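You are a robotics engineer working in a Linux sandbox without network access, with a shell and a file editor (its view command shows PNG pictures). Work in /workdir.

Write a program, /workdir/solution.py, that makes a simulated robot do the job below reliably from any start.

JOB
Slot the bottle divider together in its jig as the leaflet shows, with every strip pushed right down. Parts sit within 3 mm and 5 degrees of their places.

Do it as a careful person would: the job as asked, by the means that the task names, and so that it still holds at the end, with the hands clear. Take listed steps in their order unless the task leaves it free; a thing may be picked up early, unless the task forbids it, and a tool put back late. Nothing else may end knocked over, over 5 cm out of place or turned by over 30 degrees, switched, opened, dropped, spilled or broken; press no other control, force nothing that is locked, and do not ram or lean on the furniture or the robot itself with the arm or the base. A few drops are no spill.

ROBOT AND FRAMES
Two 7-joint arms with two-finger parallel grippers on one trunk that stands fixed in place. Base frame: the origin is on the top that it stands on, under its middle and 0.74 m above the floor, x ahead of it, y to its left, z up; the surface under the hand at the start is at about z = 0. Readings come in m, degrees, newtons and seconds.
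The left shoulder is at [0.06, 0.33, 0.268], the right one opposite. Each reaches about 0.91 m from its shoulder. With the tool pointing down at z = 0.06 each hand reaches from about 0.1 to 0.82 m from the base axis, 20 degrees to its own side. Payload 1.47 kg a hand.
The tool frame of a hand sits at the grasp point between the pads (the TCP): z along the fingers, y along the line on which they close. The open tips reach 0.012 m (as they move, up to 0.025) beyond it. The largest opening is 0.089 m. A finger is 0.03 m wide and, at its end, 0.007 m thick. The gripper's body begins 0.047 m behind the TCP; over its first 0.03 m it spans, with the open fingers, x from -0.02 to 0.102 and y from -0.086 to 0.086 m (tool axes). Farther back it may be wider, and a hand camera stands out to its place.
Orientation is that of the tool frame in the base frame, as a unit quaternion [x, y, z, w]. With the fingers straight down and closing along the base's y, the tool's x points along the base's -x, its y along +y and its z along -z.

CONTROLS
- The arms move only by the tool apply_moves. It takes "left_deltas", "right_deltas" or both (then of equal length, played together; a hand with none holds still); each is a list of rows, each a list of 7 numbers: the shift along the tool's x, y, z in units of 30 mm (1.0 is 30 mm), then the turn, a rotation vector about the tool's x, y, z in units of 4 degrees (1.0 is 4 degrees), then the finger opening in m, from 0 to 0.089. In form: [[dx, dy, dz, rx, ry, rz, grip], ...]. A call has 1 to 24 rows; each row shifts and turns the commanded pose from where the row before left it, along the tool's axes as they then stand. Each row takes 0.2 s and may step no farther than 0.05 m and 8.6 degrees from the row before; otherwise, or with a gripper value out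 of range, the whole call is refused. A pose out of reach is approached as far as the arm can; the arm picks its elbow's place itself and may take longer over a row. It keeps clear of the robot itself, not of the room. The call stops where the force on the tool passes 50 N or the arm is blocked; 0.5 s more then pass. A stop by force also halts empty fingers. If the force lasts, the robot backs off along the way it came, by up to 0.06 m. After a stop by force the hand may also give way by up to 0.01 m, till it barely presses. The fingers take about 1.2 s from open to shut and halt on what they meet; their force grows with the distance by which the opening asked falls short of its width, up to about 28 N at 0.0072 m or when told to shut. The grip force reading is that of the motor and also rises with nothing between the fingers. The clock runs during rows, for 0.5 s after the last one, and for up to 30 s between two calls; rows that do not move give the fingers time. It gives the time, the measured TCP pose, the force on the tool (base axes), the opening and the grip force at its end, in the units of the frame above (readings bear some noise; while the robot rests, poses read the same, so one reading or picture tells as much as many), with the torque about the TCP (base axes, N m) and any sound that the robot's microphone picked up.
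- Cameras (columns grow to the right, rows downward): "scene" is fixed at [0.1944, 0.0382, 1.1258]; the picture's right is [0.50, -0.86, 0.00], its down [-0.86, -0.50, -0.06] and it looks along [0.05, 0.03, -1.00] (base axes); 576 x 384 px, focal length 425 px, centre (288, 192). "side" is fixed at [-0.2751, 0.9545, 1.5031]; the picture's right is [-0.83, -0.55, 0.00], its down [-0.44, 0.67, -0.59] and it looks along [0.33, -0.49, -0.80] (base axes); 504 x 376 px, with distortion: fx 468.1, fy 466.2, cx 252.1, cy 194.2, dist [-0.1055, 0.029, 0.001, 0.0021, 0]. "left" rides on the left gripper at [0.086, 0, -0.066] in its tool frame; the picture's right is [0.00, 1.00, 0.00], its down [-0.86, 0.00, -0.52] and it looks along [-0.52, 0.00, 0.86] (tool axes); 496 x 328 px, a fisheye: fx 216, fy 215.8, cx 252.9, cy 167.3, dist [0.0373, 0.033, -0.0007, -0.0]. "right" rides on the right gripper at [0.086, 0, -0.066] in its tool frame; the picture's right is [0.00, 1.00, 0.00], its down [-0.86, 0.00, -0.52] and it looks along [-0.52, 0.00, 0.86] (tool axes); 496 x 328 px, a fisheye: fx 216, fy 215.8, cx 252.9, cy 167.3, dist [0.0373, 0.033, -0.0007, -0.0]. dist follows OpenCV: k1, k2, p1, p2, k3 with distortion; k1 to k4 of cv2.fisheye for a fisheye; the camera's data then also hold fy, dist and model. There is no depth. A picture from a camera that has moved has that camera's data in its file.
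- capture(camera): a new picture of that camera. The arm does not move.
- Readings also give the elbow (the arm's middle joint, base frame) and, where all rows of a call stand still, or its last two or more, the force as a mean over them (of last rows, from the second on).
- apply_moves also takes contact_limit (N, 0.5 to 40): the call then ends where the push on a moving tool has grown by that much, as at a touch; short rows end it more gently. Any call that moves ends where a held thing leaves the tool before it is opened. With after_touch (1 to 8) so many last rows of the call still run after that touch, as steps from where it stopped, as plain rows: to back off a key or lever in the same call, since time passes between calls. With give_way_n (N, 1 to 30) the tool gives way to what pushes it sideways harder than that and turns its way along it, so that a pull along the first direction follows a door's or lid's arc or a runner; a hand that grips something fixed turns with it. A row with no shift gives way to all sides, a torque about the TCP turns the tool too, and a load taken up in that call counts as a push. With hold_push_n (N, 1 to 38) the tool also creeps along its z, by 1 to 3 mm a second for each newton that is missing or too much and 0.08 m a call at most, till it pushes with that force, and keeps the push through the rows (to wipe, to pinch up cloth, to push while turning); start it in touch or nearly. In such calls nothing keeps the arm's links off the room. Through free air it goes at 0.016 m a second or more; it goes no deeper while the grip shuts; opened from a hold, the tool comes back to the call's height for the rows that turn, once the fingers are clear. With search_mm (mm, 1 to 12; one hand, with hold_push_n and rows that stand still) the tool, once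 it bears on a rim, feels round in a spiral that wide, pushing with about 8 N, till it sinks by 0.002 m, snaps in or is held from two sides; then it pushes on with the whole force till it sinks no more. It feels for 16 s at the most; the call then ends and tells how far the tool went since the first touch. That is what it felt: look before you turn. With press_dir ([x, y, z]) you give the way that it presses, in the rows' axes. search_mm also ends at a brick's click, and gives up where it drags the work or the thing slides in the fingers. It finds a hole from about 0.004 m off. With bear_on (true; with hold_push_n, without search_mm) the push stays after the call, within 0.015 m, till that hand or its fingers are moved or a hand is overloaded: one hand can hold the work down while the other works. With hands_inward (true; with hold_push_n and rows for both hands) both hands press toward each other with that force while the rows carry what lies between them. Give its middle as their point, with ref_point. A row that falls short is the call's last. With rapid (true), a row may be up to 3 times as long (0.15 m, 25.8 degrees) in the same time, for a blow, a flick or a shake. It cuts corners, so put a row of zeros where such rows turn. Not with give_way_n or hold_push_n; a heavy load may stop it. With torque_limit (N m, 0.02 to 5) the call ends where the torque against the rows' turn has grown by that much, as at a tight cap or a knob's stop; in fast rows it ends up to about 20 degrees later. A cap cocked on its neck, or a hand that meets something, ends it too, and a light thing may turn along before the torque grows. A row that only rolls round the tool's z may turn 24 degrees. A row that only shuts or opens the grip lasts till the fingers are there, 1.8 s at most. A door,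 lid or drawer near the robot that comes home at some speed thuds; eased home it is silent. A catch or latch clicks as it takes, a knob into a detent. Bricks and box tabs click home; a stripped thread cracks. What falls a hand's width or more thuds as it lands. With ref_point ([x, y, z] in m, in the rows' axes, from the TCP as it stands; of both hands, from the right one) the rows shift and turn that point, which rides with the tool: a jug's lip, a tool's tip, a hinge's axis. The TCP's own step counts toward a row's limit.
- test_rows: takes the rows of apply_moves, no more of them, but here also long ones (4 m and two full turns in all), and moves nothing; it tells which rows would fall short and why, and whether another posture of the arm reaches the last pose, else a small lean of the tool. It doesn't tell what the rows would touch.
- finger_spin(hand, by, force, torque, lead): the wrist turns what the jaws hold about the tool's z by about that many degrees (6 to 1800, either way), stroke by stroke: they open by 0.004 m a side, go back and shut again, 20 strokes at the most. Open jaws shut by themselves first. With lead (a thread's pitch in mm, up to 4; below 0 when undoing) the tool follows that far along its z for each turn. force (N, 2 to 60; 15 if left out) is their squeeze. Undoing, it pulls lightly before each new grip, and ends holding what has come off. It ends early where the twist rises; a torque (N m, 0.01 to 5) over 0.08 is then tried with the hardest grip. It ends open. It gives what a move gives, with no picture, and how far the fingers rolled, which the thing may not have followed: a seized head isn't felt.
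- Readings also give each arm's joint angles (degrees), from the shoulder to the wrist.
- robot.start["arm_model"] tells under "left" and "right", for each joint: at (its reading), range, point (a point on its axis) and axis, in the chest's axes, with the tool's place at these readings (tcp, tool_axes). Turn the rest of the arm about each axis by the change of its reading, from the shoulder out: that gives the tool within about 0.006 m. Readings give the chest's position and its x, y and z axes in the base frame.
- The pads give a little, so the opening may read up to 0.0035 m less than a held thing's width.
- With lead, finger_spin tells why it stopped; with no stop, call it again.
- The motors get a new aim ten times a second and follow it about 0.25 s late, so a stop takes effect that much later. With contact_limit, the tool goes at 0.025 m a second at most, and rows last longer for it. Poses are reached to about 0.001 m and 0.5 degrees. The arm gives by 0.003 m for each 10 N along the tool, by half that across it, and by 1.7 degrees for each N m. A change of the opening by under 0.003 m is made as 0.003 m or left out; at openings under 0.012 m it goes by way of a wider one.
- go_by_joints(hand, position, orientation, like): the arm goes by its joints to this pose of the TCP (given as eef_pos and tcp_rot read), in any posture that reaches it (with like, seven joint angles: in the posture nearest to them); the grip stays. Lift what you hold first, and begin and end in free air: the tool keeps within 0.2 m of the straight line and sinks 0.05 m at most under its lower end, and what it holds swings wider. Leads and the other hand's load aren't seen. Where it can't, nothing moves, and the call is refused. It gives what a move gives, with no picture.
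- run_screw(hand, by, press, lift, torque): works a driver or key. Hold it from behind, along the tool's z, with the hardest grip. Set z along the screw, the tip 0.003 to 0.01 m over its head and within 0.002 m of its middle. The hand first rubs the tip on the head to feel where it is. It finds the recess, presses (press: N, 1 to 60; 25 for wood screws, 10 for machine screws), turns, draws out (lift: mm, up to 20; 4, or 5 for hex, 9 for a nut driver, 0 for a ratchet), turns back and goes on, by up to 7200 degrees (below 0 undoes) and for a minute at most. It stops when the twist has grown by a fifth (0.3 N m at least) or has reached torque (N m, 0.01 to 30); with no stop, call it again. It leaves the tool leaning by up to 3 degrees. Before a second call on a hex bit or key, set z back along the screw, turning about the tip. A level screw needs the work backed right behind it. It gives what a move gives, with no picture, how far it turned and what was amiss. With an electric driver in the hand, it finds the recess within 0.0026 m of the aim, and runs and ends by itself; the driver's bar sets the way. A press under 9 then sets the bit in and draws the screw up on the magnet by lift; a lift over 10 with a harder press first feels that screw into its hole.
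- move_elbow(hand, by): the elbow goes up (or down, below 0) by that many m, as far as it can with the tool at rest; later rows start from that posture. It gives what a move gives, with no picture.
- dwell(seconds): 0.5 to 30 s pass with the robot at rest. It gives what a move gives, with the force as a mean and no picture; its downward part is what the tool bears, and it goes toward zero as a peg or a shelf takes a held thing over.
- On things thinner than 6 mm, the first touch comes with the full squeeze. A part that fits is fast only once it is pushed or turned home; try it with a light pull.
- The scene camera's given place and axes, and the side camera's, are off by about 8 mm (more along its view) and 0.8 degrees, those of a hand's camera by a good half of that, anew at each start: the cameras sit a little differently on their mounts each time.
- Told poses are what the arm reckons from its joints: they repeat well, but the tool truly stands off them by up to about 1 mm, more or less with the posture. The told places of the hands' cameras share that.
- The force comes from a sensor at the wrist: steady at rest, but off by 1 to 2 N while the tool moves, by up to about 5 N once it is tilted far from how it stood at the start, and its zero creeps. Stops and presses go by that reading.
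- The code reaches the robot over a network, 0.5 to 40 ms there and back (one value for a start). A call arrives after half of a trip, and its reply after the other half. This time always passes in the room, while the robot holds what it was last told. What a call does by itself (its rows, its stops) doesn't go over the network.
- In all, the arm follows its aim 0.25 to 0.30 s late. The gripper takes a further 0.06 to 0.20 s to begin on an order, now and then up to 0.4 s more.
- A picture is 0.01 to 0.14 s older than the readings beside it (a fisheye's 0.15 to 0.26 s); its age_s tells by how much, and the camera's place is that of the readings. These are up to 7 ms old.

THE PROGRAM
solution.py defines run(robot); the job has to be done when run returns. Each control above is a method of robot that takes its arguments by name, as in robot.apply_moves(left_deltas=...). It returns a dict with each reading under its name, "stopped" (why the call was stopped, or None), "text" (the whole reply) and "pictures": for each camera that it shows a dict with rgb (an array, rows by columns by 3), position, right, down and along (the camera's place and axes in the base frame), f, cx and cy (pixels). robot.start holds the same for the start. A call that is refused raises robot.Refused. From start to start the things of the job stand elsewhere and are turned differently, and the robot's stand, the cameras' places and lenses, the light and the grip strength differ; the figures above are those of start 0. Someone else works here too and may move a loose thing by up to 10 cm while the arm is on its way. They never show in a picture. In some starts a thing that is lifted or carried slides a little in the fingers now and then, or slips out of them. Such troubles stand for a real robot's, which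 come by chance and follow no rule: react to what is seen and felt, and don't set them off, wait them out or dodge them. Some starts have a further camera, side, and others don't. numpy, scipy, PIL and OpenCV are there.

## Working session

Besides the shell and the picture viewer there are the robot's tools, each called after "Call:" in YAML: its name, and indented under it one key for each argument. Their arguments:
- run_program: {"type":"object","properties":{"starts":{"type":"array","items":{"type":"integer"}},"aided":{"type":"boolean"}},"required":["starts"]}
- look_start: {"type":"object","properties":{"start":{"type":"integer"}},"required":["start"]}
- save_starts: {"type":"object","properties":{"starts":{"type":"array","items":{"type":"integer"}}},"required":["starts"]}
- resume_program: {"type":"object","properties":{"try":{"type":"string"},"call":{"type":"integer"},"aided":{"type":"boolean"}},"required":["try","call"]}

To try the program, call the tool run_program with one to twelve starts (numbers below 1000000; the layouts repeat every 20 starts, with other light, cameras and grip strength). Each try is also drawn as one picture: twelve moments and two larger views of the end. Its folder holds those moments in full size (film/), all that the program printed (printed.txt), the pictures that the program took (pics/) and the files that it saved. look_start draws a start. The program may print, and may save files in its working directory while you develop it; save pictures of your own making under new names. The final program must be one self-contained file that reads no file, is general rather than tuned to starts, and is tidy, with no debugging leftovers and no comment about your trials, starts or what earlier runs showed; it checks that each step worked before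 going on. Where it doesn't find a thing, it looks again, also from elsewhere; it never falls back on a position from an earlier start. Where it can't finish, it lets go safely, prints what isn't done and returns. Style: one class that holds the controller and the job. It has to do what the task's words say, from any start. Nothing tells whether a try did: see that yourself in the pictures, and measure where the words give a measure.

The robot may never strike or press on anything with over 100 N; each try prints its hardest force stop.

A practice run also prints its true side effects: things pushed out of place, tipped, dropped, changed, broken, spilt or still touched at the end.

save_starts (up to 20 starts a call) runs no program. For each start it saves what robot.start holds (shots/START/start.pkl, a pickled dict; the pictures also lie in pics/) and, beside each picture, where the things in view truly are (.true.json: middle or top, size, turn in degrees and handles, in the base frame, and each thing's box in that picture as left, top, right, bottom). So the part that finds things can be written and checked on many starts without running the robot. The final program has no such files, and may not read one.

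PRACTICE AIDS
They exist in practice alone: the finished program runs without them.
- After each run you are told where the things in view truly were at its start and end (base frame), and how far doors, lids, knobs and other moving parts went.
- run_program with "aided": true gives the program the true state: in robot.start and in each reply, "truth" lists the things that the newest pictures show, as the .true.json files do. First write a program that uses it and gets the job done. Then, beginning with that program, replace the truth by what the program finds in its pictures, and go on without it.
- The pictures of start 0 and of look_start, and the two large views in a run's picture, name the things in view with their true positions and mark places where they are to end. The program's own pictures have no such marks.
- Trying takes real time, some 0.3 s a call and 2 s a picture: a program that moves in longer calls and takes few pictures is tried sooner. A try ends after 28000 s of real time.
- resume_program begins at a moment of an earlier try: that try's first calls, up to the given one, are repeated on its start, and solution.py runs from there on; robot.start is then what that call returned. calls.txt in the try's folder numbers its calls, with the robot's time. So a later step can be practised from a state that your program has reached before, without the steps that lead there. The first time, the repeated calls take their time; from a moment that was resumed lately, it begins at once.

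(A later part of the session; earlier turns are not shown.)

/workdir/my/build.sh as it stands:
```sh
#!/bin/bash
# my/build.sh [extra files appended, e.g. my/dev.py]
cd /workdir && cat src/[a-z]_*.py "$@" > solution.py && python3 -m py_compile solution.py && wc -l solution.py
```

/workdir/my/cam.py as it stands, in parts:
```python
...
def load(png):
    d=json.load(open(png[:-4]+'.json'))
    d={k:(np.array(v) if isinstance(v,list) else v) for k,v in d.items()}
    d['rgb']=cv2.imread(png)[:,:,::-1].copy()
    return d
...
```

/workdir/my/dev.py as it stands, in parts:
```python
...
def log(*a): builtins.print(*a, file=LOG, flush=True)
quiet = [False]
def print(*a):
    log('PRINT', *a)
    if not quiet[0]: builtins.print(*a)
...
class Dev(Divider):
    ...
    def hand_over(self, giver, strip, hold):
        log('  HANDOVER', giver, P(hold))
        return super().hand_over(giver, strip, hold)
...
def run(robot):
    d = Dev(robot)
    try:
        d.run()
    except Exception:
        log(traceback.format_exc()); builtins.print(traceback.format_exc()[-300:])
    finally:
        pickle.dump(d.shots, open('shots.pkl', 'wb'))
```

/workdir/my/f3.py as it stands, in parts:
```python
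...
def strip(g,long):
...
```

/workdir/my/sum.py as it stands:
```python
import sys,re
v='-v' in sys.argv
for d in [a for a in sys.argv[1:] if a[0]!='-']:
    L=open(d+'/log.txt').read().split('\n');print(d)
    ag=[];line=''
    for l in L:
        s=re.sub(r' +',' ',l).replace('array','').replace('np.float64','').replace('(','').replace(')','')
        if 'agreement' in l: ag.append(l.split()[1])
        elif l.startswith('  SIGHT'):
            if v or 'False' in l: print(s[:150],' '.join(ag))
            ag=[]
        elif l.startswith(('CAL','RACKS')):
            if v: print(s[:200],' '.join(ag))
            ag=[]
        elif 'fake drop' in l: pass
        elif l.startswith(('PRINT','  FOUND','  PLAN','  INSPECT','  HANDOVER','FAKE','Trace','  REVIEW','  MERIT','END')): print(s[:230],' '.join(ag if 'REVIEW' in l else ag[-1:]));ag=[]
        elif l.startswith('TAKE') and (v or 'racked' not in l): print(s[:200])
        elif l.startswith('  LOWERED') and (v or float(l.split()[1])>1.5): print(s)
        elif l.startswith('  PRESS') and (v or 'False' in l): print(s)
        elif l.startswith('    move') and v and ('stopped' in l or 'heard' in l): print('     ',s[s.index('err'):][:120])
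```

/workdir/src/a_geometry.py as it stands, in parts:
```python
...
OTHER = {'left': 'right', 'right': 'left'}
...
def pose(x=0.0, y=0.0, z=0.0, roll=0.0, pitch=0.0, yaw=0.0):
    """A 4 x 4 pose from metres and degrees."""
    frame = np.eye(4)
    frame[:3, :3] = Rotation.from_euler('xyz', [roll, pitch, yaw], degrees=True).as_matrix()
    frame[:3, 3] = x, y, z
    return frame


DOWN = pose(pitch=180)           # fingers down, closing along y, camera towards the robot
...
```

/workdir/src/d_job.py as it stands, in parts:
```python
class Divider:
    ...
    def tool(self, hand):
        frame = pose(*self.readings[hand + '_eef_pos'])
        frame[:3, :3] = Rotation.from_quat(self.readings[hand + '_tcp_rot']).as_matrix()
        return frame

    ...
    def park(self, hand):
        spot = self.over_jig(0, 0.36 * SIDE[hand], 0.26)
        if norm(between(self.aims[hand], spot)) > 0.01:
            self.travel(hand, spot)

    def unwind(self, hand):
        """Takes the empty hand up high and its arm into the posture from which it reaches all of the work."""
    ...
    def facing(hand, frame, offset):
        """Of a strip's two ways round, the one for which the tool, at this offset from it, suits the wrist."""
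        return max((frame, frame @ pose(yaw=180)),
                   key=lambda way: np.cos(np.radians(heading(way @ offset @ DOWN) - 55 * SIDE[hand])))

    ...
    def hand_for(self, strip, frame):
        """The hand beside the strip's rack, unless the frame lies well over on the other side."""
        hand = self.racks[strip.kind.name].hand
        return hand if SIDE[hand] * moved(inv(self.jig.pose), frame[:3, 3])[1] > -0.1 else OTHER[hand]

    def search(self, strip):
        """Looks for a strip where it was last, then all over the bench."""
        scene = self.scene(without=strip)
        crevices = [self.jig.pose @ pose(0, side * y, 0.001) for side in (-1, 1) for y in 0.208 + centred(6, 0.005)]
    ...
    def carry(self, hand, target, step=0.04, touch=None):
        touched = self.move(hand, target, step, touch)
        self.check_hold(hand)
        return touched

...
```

```bash
cd /workdir && cat > my/flip.py <<'E'


class Flipper(Dev):
    """turns some strips over and back, to exercise the upside-down hand-over"""
    def take(self, hand, strip):
        hold = super().take(hand, strip)
        k = [s is strip for s in self.strips].index(True)
        if k in (0, 3, 5, 9) and not getattr(strip, 'flipped', False):
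            strip.flipped = True
            other, hold = self.hand_over(hand, strip, hold @ pose(roll=180))
            hold = self.held.hold = hold @ pose(roll=180)
            self.carry(other, pose(*self.tool(other)[:3, 3]) @ self.facing(other, pose(), DOWN) @ DOWN)
            strip.state = 'loose'
            self.other = other
            self.park(hand)
            hand2, hold = self.hand_over(other, strip, hold)
        return hold

def run(robot):
    d = Flipper(robot)
    quiet[0] = True
    try:
        d.run()
        builtins.print(''.join(s.state[0] for s in d.strips))
    except Exception as e:
        log(traceback.format_exc()); builtins.print(traceback.format_exc()[-200:]); log('END', repr(e))
    finally:
        pickle.dump(d.shots, open('shots.pkl', 'wb'))
E
my/build.sh my/dev.py my/flip.py
```

```text
1448 solution.py
```

Call:
run_program:
  starts: [1,2]
  aided: true

```text
start 1: the program ran to its end; ended at 787 s after 428 calls; force stops 0; side effects: none; picture: runs/018_start1/film.png
truly, at the start (base frame, m): long divider strip middle [0.375, 0.359, 0.047], turned 0.0 degrees; long divider strip middle [0.375, 0.322, 0.047], turned 0.0 degrees; long divider strip middle [0.375, 0.285, 0.047], turned 0.0 degrees; long divider strip middle [0.375, 0.248, 0.047], turned 0.0 degrees; long divider strip middle [0.375, 0.211, 0.047], turned 0.0 degrees; short divider strip middle [0.335, -0.267, 0.047], turned 0.0 degrees; short divider strip middle [0.335, -0.303, 0.047], turned 0.0 degrees; short divider strip middle [0.335, -0.339, 0.047], turned 0.0 degrees; short divider strip middle [0.335, -0.375, 0.047], turned 0.0 degrees; short divider strip middle [0.335, -0.411, 0.047], turned 0.0 degrees; short divider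 strip middle [0.335, -0.447, 0.047], turned 0.0 degrees; short divider strip middle [0.335, -0.483, 0.047], turned 0.0 degrees; leaflet middle [0.599, -0.106, 0.133], turned -88.0 degrees
truly, at the end (base frame, m): long divider strip middle [0.24, -0.029, 0.047], turned 90.0 degrees; long divider strip middle [0.285, -0.029, 0.047], turned 90.0 degrees; long divider strip middle [0.33, -0.029, 0.047], turned 90.0 degrees; long divider strip middle [0.375, -0.029, 0.047], turned 90.0 degrees; long divider strip middle [0.42, -0.029, 0.047], turned 90.0 degrees; short divider strip middle [0.33, 0.106, 0.047], turned 0.0 degrees; short divider strip middle [0.33, 0.061, 0.047], turned 0.0 degrees; short divider strip middle [0.33, 0.015, 0.047], turned 0.0 degrees; short divider strip middle [0.33, -0.029, 0.047], turned 0.0 degrees; short divider strip middle [0.33, -0.074, 0.047], turned 0.0 degrees; short divider strip middle [0.33, -0.119, 0.047], turned 0.0 degrees; short divider strip middle [0.329, -0.164, 0.047], turned 0.0 degrees; leaflet middle [0.599, -0.106, 0.133], turned -88.0 degrees
ssssssssssss

start 2: the program ran to its end; ended at 781 s after 425 calls; force stops 0; side effects: none; picture: runs/018_start2/film.png
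truly, at the start (base frame, m): long divider strip middle [0.375, 0.309, 0.047], turned 0.0 degrees; long divider strip middle [0.375, 0.272, 0.047], turned 0.0 degrees; long divider strip middle [0.375, 0.235, 0.047], turned 0.0 degrees; long divider strip middle [0.375, 0.198, 0.047], turned 0.0 degrees; long divider strip middle [0.375, 0.161, 0.047], turned 0.0 degrees; short divider strip middle [0.335, -0.317, 0.047], turned 0.0 degrees; short divider strip middle [0.335, -0.353, 0.047], turned 0.0 degrees; short divider strip middle [0.335, -0.389, 0.047], turned 0.0 degrees; short divider strip middle [0.335, -0.425, 0.047], turned 0.0 degrees; short divider strip middle [0.335, -0.461, 0.047], turned 0.0 degrees; short divider strip middle [0.335, -0.497, 0.047], turned 0.0 degrees; short divider strip middle [0.335, -0.533, 0.047], turned 0.0 degrees; leaflet middle [0.614, -0.188, 0.133], turned -93.0 degrees
truly, at the end (base frame, m): long divider strip middle [0.24, -0.079, 0.047], turned 90.0 degrees; long divider strip middle [0.285, -0.079, 0.047], turned 90.0 degrees; long divider strip middle [0.33, -0.079, 0.047], turned 90.0 degrees; long divider strip middle [0.375, -0.079, 0.047], turned 90.0 degrees; long divider strip middle [0.42, -0.079, 0.047], turned 90.0 degrees; short divider strip middle [0.33, 0.056, 0.047], turned 0.0 degrees; short divider strip middle [0.33, 0.011, 0.047], turned 0.0 degrees; short divider strip middle [0.33, -0.034, 0.047], turned 0.0 degrees; short divider strip middle [0.33, -0.079, 0.047], turned 0.0 degrees; short divider strip middle [0.33, -0.125, 0.047], turned 0.0 degrees; short divider strip middle [0.33, -0.17, 0.047], turned 0.0 degrees; short divider strip middle [0.33, -0.214, 0.047], turned 0.0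 degrees; leaflet middle [0.614, -0.188, 0.133], turned -93.0 degrees
ssssssssssss
```

```bash
cd /workdir && python3 my/sum.py runs/018_start1 runs/018_start2 | cut -c1-170; grep -n "HANDOVER" -A 16 runs/018_start1/log.txt | head -40 | sed 's/  */ /g' | cut -c1-220
```

```text
runs/018_start1
 HANDOVER left [ 0.6 0. 23.02 -0. 0.02 180. ] 
 HANDOVER right [ 67.6 0. 23.67 -0. 0.06 180. ] 
 INSPECT [-21.8 0. 23.71 180. -0.06 180. ] -> [-22.88 0. 23.63 180. -0.12 180. ] pose [351.98 -29.46 191.16 0.11 -0.11 0.23] truth [352., -29., 191.], 0.0, 0 0.92
 HANDOVER left [ 0.52 0. 23.21 -0. 0.13 180. ] 
 HANDOVER right [ 68.12 0. 23.79 -0. -0.04 180. ] 
 INSPECT [-21.85 0. 22.36 180. 0.04 180. ] -> [-22.07 0. 21.34 180. -0.12 180. ] pose [350.43 -30.31 190.42 0.11 0.23 0.11] truth [350., -30., 190.], 0.0, 0 0.95
 LOWERED 13.1
 HANDOVER right [ 22.33 0. 23.62 -0. 0.21 180. ] 
 HANDOVER left [-67.27 0. 24. -0. -0.05 180. ] 
 INSPECT [ 22.57 0. 23.66 180. -0.19 180. ] -> [ 21.39 0. 22.98 180. 0.17 180. ] pose [351.79 -30.65 191.35 0.11 -0.63 -0. ] truth [351., -30., 191.], 0.0, 0 0.93
PRINT Setback with a short strip: the right arm fell short of its target. 
 MERIT 98 6 [ 335.05 -301.94 47.7 0.13 -0.18 179.87] 0.70
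 FOUND [ 335.05 -301.94 47.7 0.13 -0.18 179.87] truth [ 335., -303., 47.], 0.0, 0 19 0.86
 REVIEW sssssssrrrrr 0.92 0.85 0.86 0.84 0.90 0.84 0.90
 HANDOVER right [ 22.22 0. 23.71 -0. -0.12 180. ] 
 HANDOVER left [-67.92 0. 23.4 -0. 0.04 180. ] 
 INSPECT [ 22.45 0. 23.21 180. -0.12 180. ] -> [ 22.22 0. 22.52 180. 0.26 180. ] pose [350.11 -30.53 191.34 0.23 -0.6 -0.46] truth [350., -30., 191.], -1.0, 0 0.91
 REVIEW ssssssssssss 0.84 0.84 0.81 0.79 0.86 0.86 0.92 0.91 0.83 0.85 0.86 0.89
PRINT The divider is together, with every strip right down. 
runs/018_start2
 HANDOVER left [ 0.2 0. 23.21 -0. -0.11 180. ] 
 HANDOVER right [ 68.3 0. 23.69 -0. -0.06 180. ] 
 INSPECT [-22.6 0. 23.72 180. -0.19 180. ] -> [-20.61 0. 24.02 180. -0.17 180. ] pose [347.76 -78.74 190.02 -0.23 0.06 -0.12] truth [348., -79., 190.], 0.0, 0 0.92
 HANDOVER left [ 0.04 0. 22.72 -0. -0.23 180. ] 
 HANDOVER right [ 68.61 0. 23.18 -0. -0.09 180. ] 
 INSPECT [-22.05 0. 23.01 180. 0.09 180. ] -> [-21.26 0. 23.05 180. 0.01 180. ] pose [350.16 -78.65 189.45 -0.11 -0.01 0. ] truth [351., -78., 189.], 0.0, 0 0.91
 LOWERED 12.2
 HANDOVER right [ 22.61 0. 23.3 -0. 0. 180. ] 
 HANDOVER left [-67.75 0. 23.48 -0. -0. 180. ] 
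 INSPECT [ 22.41 0. 22.57 180. 0.08 180. ] -> [ 21. 0. 21.56 180. 0.2 180. ] pose [350.9 -79.36 191.74 0. -0.2 -0.11] truth [350., -79., 191.], 0.0, 0 0.94
PRINT Setback with a short strip: the right arm fell short of its target. 
 MERIT 106 6 [ 334.76 -351.99 47.51 0.03 0.09 -0.03] 0.73
 FOUND [ 334.76 -351.99 47.51 0.03 0.09 -0.03] truth [ 335., -353., 47.], 0.0, 0 18 0.86
 REVIEW sssssssrrrrr 0.87 0.80 0.82 0.75 0.86 0.79 0.85
 HANDOVER right [ 22.5 0. 23.13 -0. -0.13 180. ] 
 HANDOVER left [-66.8 0. 22.39 -0. -0.12 180. ] 
 INSPECT [ 22.63 0. 23. 180. 0.04 180. ] -> [ 21.51 0. 24.7 180. 0.29 180. ] pose [351.05 -80.05 187.64 -0.11 -0.17 0. ] truth [351., -80., 188.], 0.0, 0 0.91
 REVIEW ssssssssssss 0.81 0.82 0.80 0.79 0.81 0.76 0.88 0.88 0.83 0.79 0.78 0.88
PRINT The divider is together, with every strip right down. 
59: HANDOVER left [ 0.6 0. 23.02 -0. 0.02 180. ]
60- move l [350.55 -6.98 250. -0.13 -0.02 -0.01] err [ 0.95 -0.62 0.8 0.1 0.13 -0.12] F [0.1, 0.3, -0.3] T [-0.04, 0.0, 0.0] J [57, -6, -7, 119, -1, 66, -130] op 0.003 t 73.9 
61- move l [350.55 -6.98 250. -90. 0. -0.07] err [ 0.35 0.38 1.8 0.4 -0.15 -0.08] F [0.2, 0.5, 0.0] T [0.01, -0.02, -0.01] J [111, -92, -96, 162, -12, -2, -174] op 0.003 t 76.8 
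62- move r [ 418.12 -192.5 253.02 89.6 0.08 0.1 ] err [ 0.88 0.1 -0.02 -0.24 -0.02 -0.16] F [-0.1, 0.1, -0.8] T [0.09, 0.02, -0.02] J [77, -101, -94, 147, -16, 47, -170] op 0.04 t 79.7 
63- move r [ 417.97 -107.5 252.42 89.6 0.08 0.1 ] err [ 0.23 0.2 -0.22 0. -0.02 -0.16] F [-0.4, 0.1, -1.2] T [0.15, 0.02, -0.06] J [90, -99, -95, 151, -20, 29, -168] op 0.04 t 81.0 
64- move r [ 417.97 -107.5 252.42 89.6 0.08 0.1 ] err [ 0.23 -0.1 -0.12 0. -0.1 -0.24] F [-0.3, 0.1, -1.1] T [0.13, 0.02, -0.03] J [90, -99, -95, 151, -20, 29, -168] op 0.04 t 82.2 
65- move r [417.87 -52.5 252.03 89.6 0.08 0.1 ] err [ 0.23 -0.6 0.47 -0.08 0.14 0.32] F [-0.4, 0.0, -1.0] T [0.12, 0.02, -0.05] J [101, -98, -96, 151, -22, 18, -166] op 0.04 t 85.5 6 
66- grip r 0 -> 0.0033 24.4 F [-0.6, -0.2, -0.7] 
67- grip l 0.04 -> 0.04 0.0 F [0.0, 0.6, 0.5] 
68- move l [350.68 93.02 250. -90. 0. -0.07] err [ 0.22 0.28 1.6 0.32 -0.32 -0.08] F [-0.1, 0.4, 0.6] T [0.07, -0.01, 0.02] J [82, -100, -101, 164, -26, 24, -165] op 0.04 t 90.3 
69- move l [330.25 330.01 260. -0. 0. -0.05] err [ 0.55 0.49 0.7 0.34 -0.11 -0.4 ] F [-0.2, -0.5, 0.3] T [0.07, -0.03, -0.01] J [61, -62, -41, 144, -35, 90, -142] op 0.02 t 93.3 
70- move r [418.1 -53.1 252.5 0. -0. 0. ] err [ 0.1 -1.4 0.5 -0.11 0.11 -0.23] F [-0.3, -0.1, 0.1] T [0.01, -0.06, 0.0] J [118, -18, -73, 117, -18, 69, -128] op 0.003 t 96.2 
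71: HANDOVER right [ 67.6 0. 23.67 -0. 0.06 180. ]
72- move r [417.52 -53.67 250. 0. -0. 0. ] err [-0.02 -1.23 0.5 -0.11 0.11 0. ] F [-0.2, 0.0, -0.1] T [0.01, -0.04, 0.0] J [117, -18, -73, 117, -18, 69, -128] op 0.003 t 97.0 
73- move r [417.52 -53.67 250. 90. 0. 0.01] err [-0.12 -0.83 0.3 -0.16 0.24 0.08] F [-0.3, 0.2, -1.1] T [0.12, 0.02, -0.03] J [101, -99, -96, 151, -23, 19, -166] op 0.003 t 100.2 
74- move l [326.68 131.81 250.96 -89.84 0.08 0.18] err [ 0.82 0.49 0.54 0.57 -0.3 -0.08] F [-0.1, 0.9, 0.5] T [0.04, 0.0, 0.02] J [66, -101, -102, 168, -25, 36, -166] op 0.04 t 103.1 
75- move l [326.95 46.81 250.71 -89.84 0.08 0.18] err [ 1.05 0.69 1.39 0.32 0.02 -0.08] F [0.1, 0.4, 0.4] T [0.03, -0.01, 0.01] J [92, -97, -103, 168, -35, 11, -159] op 0.04 t 104.4 
76- move l [326.95 46.81 250.71 -89.84 0.08 0.18] err [ 0.75 0.69 0.49 0.32 -0.06 -0. ] F [0.0, 0.5, 0.7] T [0.08, -0.01, 0.02] J [92, -97, -104, 168, -35, 11, -159] op 0.04 t 105.5 
77- move l [327.13 -8.19 250.56 -89.84 0.08 0.18] err [ 0.87 0.69 0.54 -0.16 -0.14 0.08] F [0.1, 0.8, 0.8] T [0.09, 0.0, -0.01] J [111, -91, -104, 163, -43, -6, -150] op 0.04 t 108.8 6 
78- grip l 0 -> 0.0033 24.9 F [-0.1, 0.4, 0.4] 
79- grip r 0.04 -> 0.04 0.1 F [-0.6, 0.2, -0.9] 
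80- move r [ 417.54 -153.67 250. 90. 0. 0.01] err [-0.24 -0.53 0.6 -0.16 0.15 0.16] F [-0.5, 0.0, -1.2] T [0.15, 0.02, -0.05] J [82, -102, -95, 150, -20, 40, -168] op 0.04 t 113.6 
81- move r [ 329.59 -389.99 260. -0. 0. -0.05] err [ 0.91 -0.71 0.9 -0.11 -0. -0.05] F [-0.4, 0.2, 0.3] T [-0.02, -0.05, 0.0] J [53, -64, -44, 143, -38, 92, -151] op 0.02 t 116.7 
82- move l [328.09 -29.99 213.69 -0. -0.06 -0.05] err [ 1.11 0.39 1.31 -0.23 -0.17 -0.28] F [-0.2, -0.1, 0.2] T [0.02, -0.02, -0.01] J [127, -9, -71, 122, -10, 61, -118] op 0.0033 t 119.6 
83- move r [ 309.73 -229.97 260. 35. 0. -0.05] err [ 0.07 -1.03 1.4 -0.17 0.21 -0.23] F [-0.2, -0.8, -0.4] T [0.11, -0.02, -0.01] J [60, -76, -50, 155, -21, 70, -143] op 0.02 t 121.5 
84- shot 13 right
85- agreement 0.81 342 [261.99 -29.99 190.98 -0.17 -0.09 0.27]
86- agreement 0.83 396 [306.98 -29.77 191.05 -0.17 -0.09 0.27]
87- agreement 0.92 429 [351.98 -29.56 191.12 -0.17 -0.09 0.27]
--
210: HANDOVER left [ 0.52 0. 23.21 -0. 0.13 180. ]
211- move l [350.51 -6.79 250. -0.08 -0.01 -0.04] err [-0.01 0.09 -0.5 0.15 0.13 -0.04] F [-0.3, 0.3, -0.1] T [-0.05, -0.03, 0.0] J [94, -8, -43, 120, -6, 66, -126] op 0.003 t 236.4 
212- move l [350.51 -6.79 250. -90. 0. -0.18] err [-0.01 0.69 -0.5 0.16 -0.02 0. ] F [0.0, 0.5, -0.4] T [-0.05, 0.0, 0.01] J [110, -93, -98, 161, -20, -2, -168] op 0.003 t 239.3 
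213- move r [ 417.31 -192.36 250.03 89.84 0. -0.04] err [ 0.19 -0.14 0.87 -0.32 0.04 0.32] F [-0.2, 0.0, -1.2] T [0.15, 0.02, -0.04] J [76, -101, -94, 148, -16, 46, -170] op 0.04 t 242.2 
214- move r [ 417.37 -107.36 249.79 89.84 0. -0.04] err [-1.07 0.06 1.71 -0.32 0.04 0.49] F [-0.3, 0.1, -0.7] T [0.08, 0.02, -0.04] J [90, -100, -96, 152, -20, 29, -168] op 0.04 t 243.6 
215- move r [ 417.37 -107.36 249.79 89.84 0. -0.04] err [ 0.03 -0.44 0.51 -0.16 -0.13 0. ] F [-0.2, 0.2, -1.1] T [0.14, 0.02, -0.02] J [90, -100, -96, 151, -20, 29, -168] op 0.04 t 244.7 
216- move r [417.4 -52.36 249.63 89.84 0. -0.04] err [ 0.6 -0.94 0.57 -0.16 -0.13 0. ] F [-0.2, 0.0, -0.7] T [0.07, 0.02, -0.02] J [101, -98, -96, 151, -23, 18, -166] op 0.04 t 248.0 6 
217- grip r 0 -> 0.003 25.3 F [-0.2, 0.0, -0.6] 
218- grip l 0.04 -> 0.04 0.0 F [-0.1, 0.7, 0.2] 
219- move l [350.82 93.21 250. -90. 0. -0.18] err [ 0.68 -0.41 -0.8 0.08 -0.02 0. ] F [0.0, 0.4, 0.0] T [-0.03, -0.01, 0.01] J [82, -101, -102, 164, -30, 26, -163] op 0.04 t 253.5 
```

```bash
cd /workdir && grep -n "fell short" -B 14 runs/018_start1/log.txt | grep -E "move|PRINT" | sed 's/  */ /g' | cut -c1-230; python3 - <<'E'
import pickle,re,glob,numpy as np
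d=pickle.load(open('/workdir/shots/0/start.pkl','rb'));print(d['arm_model']['left']['range'])
# joint extents in normal-ish runs
for f in ['017_start42','017_start44','017_start45','017_start40']:
  for h in 'lr':
    J=np.array([[int(x) for x in re.search(r'J \[(.*?)\]',l).group(1).split(',')] for l in open(f'/workdir/runs/{f}/log.txt') if l.startswith('    move '+h)])
    print(f,h,J.min(0),J.max(0))
E
```

```text
391- move r [ 357.1 -302.32 145. -0.04 0.01 -0.03] err [-0.5 0.82 0.7 0.31 0.11 3.64] F [-0.1, -0.5, 0.2] T [0.08, -0.02, 0.0] J [176, 28, -170, 158, 6, 51, -175] op 0.02 t 446.9 
392- move r [ 357.1 -302.32 124.99 -0.04 0.01 -0.03] err [1. 2.02 0.71 0.76 0.11 2.95] F [-0.2, -0.1, 0.4] T [0.01, -0.04, 0.01] J [175, 25, -168, 159, 6, 46, -176] op 0.02 t 448.2 
393- move r [ 357.1 -302.35 69.99 -0.04 0.01 -0.03] err [0.5 1.55 0.21 0.76 0.11 1.81] F [0.2, -0.3, 0.0] T [0.05, 0.03, 0.0] J [175, 15, -168, 162, 4, 33, -175] op 0.02 t 451.7 6 
395- move r [ 357.1 -302.35 165.5 -0.04 0.01 -0.03] err [ 0.5 0.95 -74.4 1.45 -0.24 1.12] F [0.2, -5.0, -1.8] T [-0.26, -0.21, 0.59] J [175, 20, -167, 162, 4, 38, -176] op 0.0037 t 454.1 
396:PRINT Setback with a short strip: the right arm fell short of its target.
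[[-175.0, 175.0], [-116.0, 118.0], [-175.0, 175.0], [-3.0, 181.0], [-175.0, 175.0], [-95.0, 178.0], [-175.0, 175.0]]
017_start42 l [   4  -76 -116   73  -46   26 -166] [176  27  19 159  22 112  13]
017_start42 r [  16  -95 -102  104  -80   34 -176] [156  21  -8 163  25 110  20]
017_start44 l [-131  -65  -69   82  -55   13 -168] [104  74 149 159  25 110   7]
017_start44 r [  31  -86 -103  109  -79   32 -165] [166  30  -7 159  27 109 -12]
017_start45 l [-134  -82  -92   82  -61   28 -160] [138  71 149 158  38 116   0]
017_start45 r [  14  -78  -83  110  -72   27 -169] [120  26   5 170  19  98 -26]
017_start40 l [ -38  -88  -72  106  -60   25 -172] [ 74   6  22 172  12 100 164]
017_start40 r [  38  -74  -66   99  -35   23 -154] [112  29   4 165  30 109 -24]
```

```bash
cd /workdir && python3 - <<'E'
import re
for f in ['017_start42','017_start44','018_start2']:
    print(f)
    seg=[];out=[]
    for l in open(f'/workdir/runs/{f}/log.txt'):
        if l.startswith('    move'):
            J=[int(x) for x in re.search(r'J \[(.*?)\]',l).group(1).split(',')]; seg.append((l.split()[1],J[0],J[2]))
        if l.startswith(('TAKE','SEARCH','  HANDOVER','  REVIEW','  PRESS')) and seg:
            m=max(seg,key=lambda s:abs(s[1])); out.append(f'{m[0]}{m[1]}/{m[2]} {l.split()[0][:1]}');seg=[]
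    print(' | '.join(out))
E
```

```text
017_start42
r73/-39 T | l56/-10 P | l42/8 T | r49/-38 S | l57/-31 T | l70/-17 P | r80/-36 R | r49/-46 T | r51/-38 S | l57/-31 T | r50/-51 P | r81/-36 R | r48/-46 T | r52/-39 S | l57/-31 T | l64/-5 P | r82/-37 R | r49/-47 S | l70/-32 T | l86/-20 P | l79/-13 T | r100/-46 P | r107/-54 T | r156/-102 P | r135/-80 T | r96/-41 S | r64/-20 T | r62/-36 H | l176/-116 P | l158/-103 R | r47/-57 T | r132/-92 P | r102/-56 T | r115/-49 S | r72/-14 T | r72/-26 P | r60/-15 R | r16/-45 T | r73/-31 S | r71/-16 T | r73/-27 P | r63/-18 R | r18/-51 T | r76/-59 P | r73/-28 R
017_start44
r84/-48 T | r47/-41 S | l74/-27 T | l69/-51 S | l59/-18 T | l69/-32 H | r97/-57 P | r85/-38 R | r55/-44 T | r59/-36 S | l57/-31 T | l58/-4 P | r77/-29 R | r52/-43 T | r55/-36 S | l56/-31 T | l30/4 H | l-117/138 P | r81/-32 R | l-131/135 T | l-115/123 S | l57/-31 T | l43/19 H | r50/-34 S | l56/-31 T | l45/19 H | l104/-61 P | r95/-41 R | r60/-45 T | r62/-37 S | l63/-33 T | l61/3 P | r77/-29 R | r47/-32 T | r103/-49 P | r116/-64 T | r166/-103 P | r160/-98 T | r120/-48 S | r71/-15 T | r80/-30 P | r76/-24 R | r31/-38 T | r94/-47 P | r78/-29 T | r136/-96 P | r92/-46 T | r121/-88 P | r92/-51 T | r110/-83 P | r160/-97 R
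018_start2
r76/-42 T | l48/-19 H | l125/-95 H | l176/-108 P | l168/-89 T | l170/-105 P | l165/-86 T | l170/-106 P | l164/-85 T | l95/-64 H | l159/-78 H | l176/-107 P | l164/-83 T | l175/-107 P | l164/-82 T | r65/-70 H | l133/-108 H | l133/-109 P | r141/-148 T | r172/-175 S | r58/-31 T | r98/-46 P | r90/-38 R | r33/-42 T | r100/-54 P | r83/-34 T | r132/-93 P | r95/-49 T | r60/-68 H | l130/-105 H | l130/-105 P | r80/-40 T | r105/-81 P | r77/-44 T | r96/-79 P | r141/-90 R
```

```bash
cd /workdir && python3 - <<'E'
p='src/d_job.py';s=open(p).read()
s=s.replace("""        hand = self.racks[strip.kind.name].hand
        self.park(OTHER[hand])
        if strip.state in""","""        hand = self.racks[strip.kind.name].hand
        for arm in (OTHER[hand], hand):
            if np.abs(self.readings[arm + '_joint angles'][:3]).max() > 90:
                self.unwind(arm)
        self.park(OTHER[hand])
        if strip.state in""")
open(p,'w').write(s)
E
my/build.sh my/dev.py my/drop2.py
```

```text
1467 solution.py
```

Call:
run_program:
  starts: [40,41,43,46,47,48]
  aided: true

```text
start 40: the program ran to its end; ended at 1574 s after 816 calls; force stops 0; side effects: none; picture: runs/019_start40/film.png
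truly, at the start (base frame, m): long divider strip middle [0.325, 0.459, 0.047], turned 0.0 degrees; long divider strip middle [0.325, 0.422, 0.047], turned 0.0 degrees; long divider strip middle [0.325, 0.385, 0.047], turned 0.0 degrees; long divider strip middle [0.325, 0.348, 0.047], turned 0.0 degrees; long divider strip middle [0.325, 0.311, 0.047], turned 0.0 degrees; short divider strip middle [0.285, -0.167, 0.047], turned 0.0 degrees; short divider strip middle [0.285, -0.203, 0.047], turned 0.0 degrees; short divider strip middle [0.285, -0.239, 0.047], turned 0.0 degrees; short divider strip middle [0.285, -0.275, 0.047], turned 0.0 degrees; short divider strip middle [0.285, -0.311, 0.047], turned 0.0 degrees; short divider strip middle [0.285, -0.347, 0.047], turned 0.0 degrees; short divider strip middle [0.285, -0.383, 0.047], turned 0.0 degrees; leaflet middle [0.571, 0.028, 0.133], turned -93.0 degrees
truly, at the end (base frame, m): long divider strip middle [0.19, 0.071, 0.047], turned 90.0 degrees; long divider strip middle [0.235, 0.071, 0.047], turned 90.0 degrees; long divider strip middle [0.28, 0.071, 0.047], turned 90.0 degrees; long divider strip middle [0.325, 0.071, 0.047], turned -90.0 degrees; long divider strip middle [0.37, 0.071, 0.047], turned -90.0 degrees; short divider strip middle [0.28, 0.205, 0.047], turned 0.0 degrees; short divider strip middle [0.28, 0.071, 0.047], turned 0.0 degrees; short divider strip middle [0.28, 0.16, 0.047], turned 0.0 degrees; short divider strip middle [0.28, 0.116, 0.047], turned 0.0 degrees; short divider strip middle [0.28, 0.025, 0.047], turned 0.0 degrees; short divider strip middle [0.28, -0.02, 0.047], turned 0.0 degrees; short divider strip middle [0.28, -0.064, 0.047], turned 0.0 degrees
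ssssssssssss

start 41: the program ran to its end; ended at 1014 s after 519 calls; force stops 0; side effects: none; picture: runs/019_start41/film.png
truly, at the start (base frame, m): long divider strip middle [0.375, 0.359, 0.047], turned 0.0 degrees; long divider strip middle [0.375, 0.322, 0.047], turned 0.0 degrees; long divider strip middle [0.375, 0.285, 0.047], turned 0.0 degrees; long divider strip middle [0.375, 0.248, 0.047], turned 0.0 degrees; long divider strip middle [0.375, 0.211, 0.047], turned 0.0 degrees; short divider strip middle [0.335, -0.267, 0.047], turned 0.0 degrees; short divider strip middle [0.335, -0.303, 0.047], turned 0.0 degrees; short divider strip middle [0.335, -0.339, 0.047], turned 0.0 degrees; short divider strip middle [0.335, -0.375, 0.047], turned 0.0 degrees; short divider strip middle [0.335, -0.411, 0.047], turned 0.0 degrees; short divider strip middle [0.335, -0.447, 0.047], turned 0.0 degrees; short divider strip middle [0.335, -0.483, 0.047], turned 0.0 degrees; leaflet middle [0.599, -0.106, 0.133], turned -88.0 degrees
truly, at the end (base frame, m): long divider strip middle [0.24, -0.03, 0.047], turned -90.0 degrees; long divider strip middle [0.285, -0.03, 0.047], turned 90.0 degrees; long divider strip middle [0.33, -0.03, 0.047], turned 90.0 degrees; long divider strip middle [0.375, -0.03, 0.047], turned 90.0 degrees; long divider strip middle [0.42, -0.03, 0.047], turned 90.0 degrees; short divider strip middle [0.33, 0.105, 0.047], turned 0.0 degrees; short divider strip middle [0.33, 0.06, 0.047], turned 0.0 degrees; short divider strip middle [0.33, 0.015, 0.047], turned 0.0 degrees; short divider strip middle [0.33, -0.03, 0.047], turned 0.0 degrees; short divider strip middle [0.33, -0.075, 0.047],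 turned 0.0 degrees; short divider strip middle [0.33, -0.12, 0.047], turned 0.0 degrees; short divider strip middle [0.329, -0.165, 0.047], turned 0.0 degrees; leaflet middle [0.599, -0.106, 0.133], turned -88.0 degrees
ssssssssssss

start 43: the program ran to its end; ended at 1309 s after 662 calls; force stops 0; side effects: none; picture: runs/019_start43/film.png
truly, at the start (base frame, m): long divider strip middle [0.325, 0.359, 0.047], turned 0.0 degrees; long divider strip middle [0.325, 0.322, 0.047], turned 0.0 degrees; long divider strip middle [0.325, 0.285, 0.047], turned 0.0 degrees; long divider strip middle [0.325, 0.248, 0.047], turned 0.0 degrees; long divider strip middle [0.325, 0.211, 0.047], turned 0.0 degrees; short divider strip middle [0.285, -0.267, 0.047], turned 0.0 degrees; short divider strip middle [0.285, -0.303, 0.047], turned 0.0 degrees; short divider strip middle [0.285, -0.339, 0.047], turned 0.0 degrees; short divider strip middle [0.285, -0.375, 0.047], turned 0.0 degrees; short divider strip middle [0.285, -0.411, 0.047], turned 0.0 degrees; short divider strip middle [0.285, -0.447, 0.047], turned 0.0 degrees; short divider strip middle [0.285, -0.483, 0.047], turned 0.0 degrees; leaflet middle [0.586, -0.046, 0.133], turned -95.0 degrees
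truly, at the end (base frame, m): long divider strip middle [0.19, -0.03, 0.047], turned -90.0 degrees; long divider strip middle [0.235, -0.03, 0.047], turned 90.0 degrees; long divider strip middle [0.28, -0.03, 0.047], turned 90.0 degrees; long divider strip middle [0.325, -0.03, 0.047], turned 90.0 degrees; long divider strip middle [0.37, -0.03, 0.047], turned 90.0 degrees; short divider strip middle [0.28, 0.06, 0.047], turned 0.0 degrees; short divider strip middle [0.28, 0.015, 0.047], turned 0.0 degrees; short divider strip middle [0.28, 0.105, 0.047], turned 0.0 degrees; short divider strip middle [0.28, -0.03, 0.047], turned 0.0 degrees; short divider strip middle [0.28, -0.076, 0.047], turned 0.0 degrees; short divider strip middle [0.28, -0.121, 0.047], turned 0.0 degrees; short divider strip middle [0.28, -0.166, 0.047], turned 0.0 degrees
ssssssssssss

start 46: the program ran to its end; ended at 913 s after 455 calls; force stops 0; side effects: none; picture: runs/019_start46/film.png
truly, at the start (base frame, m): long divider strip middle [0.325, 0.409, 0.047], turned 0.0 degrees; long divider strip middle [0.325, 0.372, 0.047], turned 0.0 degrees; long divider strip middle [0.325, 0.335, 0.047], turned 0.0 degrees; long divider strip middle [0.325, 0.298, 0.047], turned 0.0 degrees; long divider strip middle [0.325, 0.261, 0.047], turned 0.0 degrees; short divider strip middle [0.285, -0.217, 0.047], turned 0.0 degrees; short divider strip middle [0.285, -0.253, 0.047], turned 0.0 degrees; short divider strip middle [0.285, -0.289, 0.047], turned 0.0 degrees; short divider strip middle [0.285, -0.325, 0.047], turned 0.0 degrees; short divider strip middle [0.285, -0.361, 0.047], turned 0.0 degrees; short divider strip middle [0.285, -0.397,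 0.047], turned 0.0 degrees; short divider strip middle [0.285, -0.433, 0.047], turned 0.0 degrees; leaflet middle [0.589, -0.103, 0.133], turned -88.0 degrees
truly, at the end (base frame, m): long divider strip middle [0.25, 0.204, 0.072], turned 80.0 degrees; long divider strip middle [0.234, 0.02, 0.047], turned -90.0 degrees; long divider strip middle [0.281, 0.02, 0.047], turned 90.0 degrees; long divider strip middle [0.325, 0.02, 0.047], turned 90.0 degrees; long divider strip middle [0.37, 0.02, 0.047], turned 90.0 degrees; short divider strip middle [0.285, -0.217, 0.047], turned 0.0 degrees; short divider strip middle [0.285, -0.253, 0.047], turned 0.0 degrees; short divider strip middle [0.285, -0.289, 0.047], turned 0.0 degrees; short divider strip middle [0.285, -0.325, 0.047], turned 0.0 degrees; short divider strip middle [0.285, -0.361, 0.047], turned 0.0 degrees; short divider strip middle [0.285, -0.397, 0.047], turned 0.0 degrees; short divider strip middle [0.285, -0.433, 0.047], turned 0.0 degrees; leaflet middle [0.589, -0.103, 0.133], turned -88.0 degrees
sssslrrrrrrr

start 47: the program ran to its end; ended at 969 s after 423 calls; force stops 0; side effects: none; picture: runs/019_start47/film.png
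truly, at the start (base frame, m): long divider strip middle [0.325, 0.309, 0.047], turned 0.0 degrees; long divider strip middle [0.325, 0.272, 0.047], turned 0.0 degrees; long divider strip middle [0.325, 0.235, 0.047], turned 0.0 degrees; long divider strip middle [0.325, 0.198, 0.047], turned 0.0 degrees; long divider strip middle [0.325, 0.161, 0.047], turned 0.0 degrees; short divider strip middle [0.285, -0.317, 0.047], turned 0.0 degrees; short divider strip middle [0.285, -0.353, 0.047], turned 0.0 degrees; short divider strip middle [0.285, -0.389, 0.047], turned 0.0 degrees; short divider strip middle [0.285, -0.425, 0.047], turned 0.0 degrees; short divider strip middle [0.285, -0.461, 0.047], turned 0.0 degrees; short divider strip middle [0.285, -0.497, 0.047], turned 0.0 degrees; short divider strip middle [0.285, -0.533, 0.047], turned 0.0 degrees; leaflet middle [0.542, -0.122, 0.133], turned -90.0 degrees
truly, at the end (base frame, m): long divider strip middle [0.19, -0.08, 0.047], turned -90.0 degrees; long divider strip middle [0.235, -0.08, 0.047], turned 90.0 degrees; long divider strip middle [0.28, -0.08, 0.047], turned 90.0 degrees; long divider strip middle [0.33, -0.051, 0.033], turned 90.0 degrees; long divider strip middle [0.37, -0.08, 0.047], turned -90.0 degrees; short divider strip middle [0.285, -0.317, 0.047], turned 0.0 degrees; short divider strip middle [0.285, -0.353, 0.047], turned 0.0 degrees; short divider strip middle [0.285, -0.389, 0.047], turned 0.0 degrees; short divider strip middle [0.285, -0.425, 0.047], turned 0.0 degrees; short divider strip middle [0.285, -0.461, 0.047], turned 0.0 degrees; short divider strip middle [0.285, -0.497, 0.047], turned 0.0 degrees; short divider strip middle [0.285, -0.533, 0.047], turned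 0.0 degrees; leaflet middle [0.541, -0.126, 0.133], turned -89.0 degrees
slsssrrrrrrr

start 48: the program ran to its end; ended at 1423 s after 721 calls; force stops 0; side effects: none; picture: runs/019_start48/film.png
truly, at the start (base frame, m): long divider strip middle [0.375, 0.359, 0.047], turned 0.0 degrees; long divider strip middle [0.375, 0.322, 0.047], turned 0.0 degrees; long divider strip middle [0.375, 0.285, 0.047], turned 0.0 degrees; long divider strip middle [0.375, 0.248, 0.047], turned 0.0 degrees; long divider strip middle [0.375, 0.211, 0.047], turned 0.0 degrees; short divider strip middle [0.335, -0.267, 0.047], turned 0.0 degrees; short divider strip middle [0.335, -0.303, 0.047], turned 0.0 degrees; short divider strip middle [0.335, -0.339, 0.047], turned 0.0 degrees; short divider strip middle [0.335, -0.375, 0.047], turned 0.0 degrees; short divider strip middle [0.335, -0.411, 0.047], turned 0.0 degrees; short divider strip middle [0.335, -0.447, 0.047], turned 0.0 degrees; short divider strip middle [0.335, -0.483, 0.047], turned 0.0 degrees; leaflet middle [0.636, -0.165, 0.133], turned -92.0 degrees
truly, at the end (base frame, m): long divider strip middle [0.24, -0.029, 0.047], turned -90.0 degrees; long divider strip middle [0.285, -0.03, 0.047], turned 90.0 degrees; long divider strip middle [0.33, -0.03, 0.047], turned 90.0 degrees; long divider strip middle [0.375, -0.03, 0.047], turned -90.0 degrees; long divider strip middle [0.42, -0.03, 0.047], turned 90.0 degrees; short divider strip middle [0.33, 0.106, 0.047], turned 0.0 degrees; short divider strip middle [0.33, -0.075, 0.047], turned 0.0 degrees; short divider strip middle [0.33, 0.06, 0.047], turned 0.0 degrees; short divider strip middle [0.33, 0.016,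 0.047], turned 0.0 degrees; short divider strip middle [0.33, -0.029, 0.047], turned 0.0 degrees; short divider strip middle [0.33, -0.12, 0.047], turned 0.0 degrees; short divider strip middle [0.33, -0.164, 0.047], turned 0.0 degrees; leaflet middle [0.636, -0.165, 0.133], turned -92.0 degrees
ssssssssssss
```

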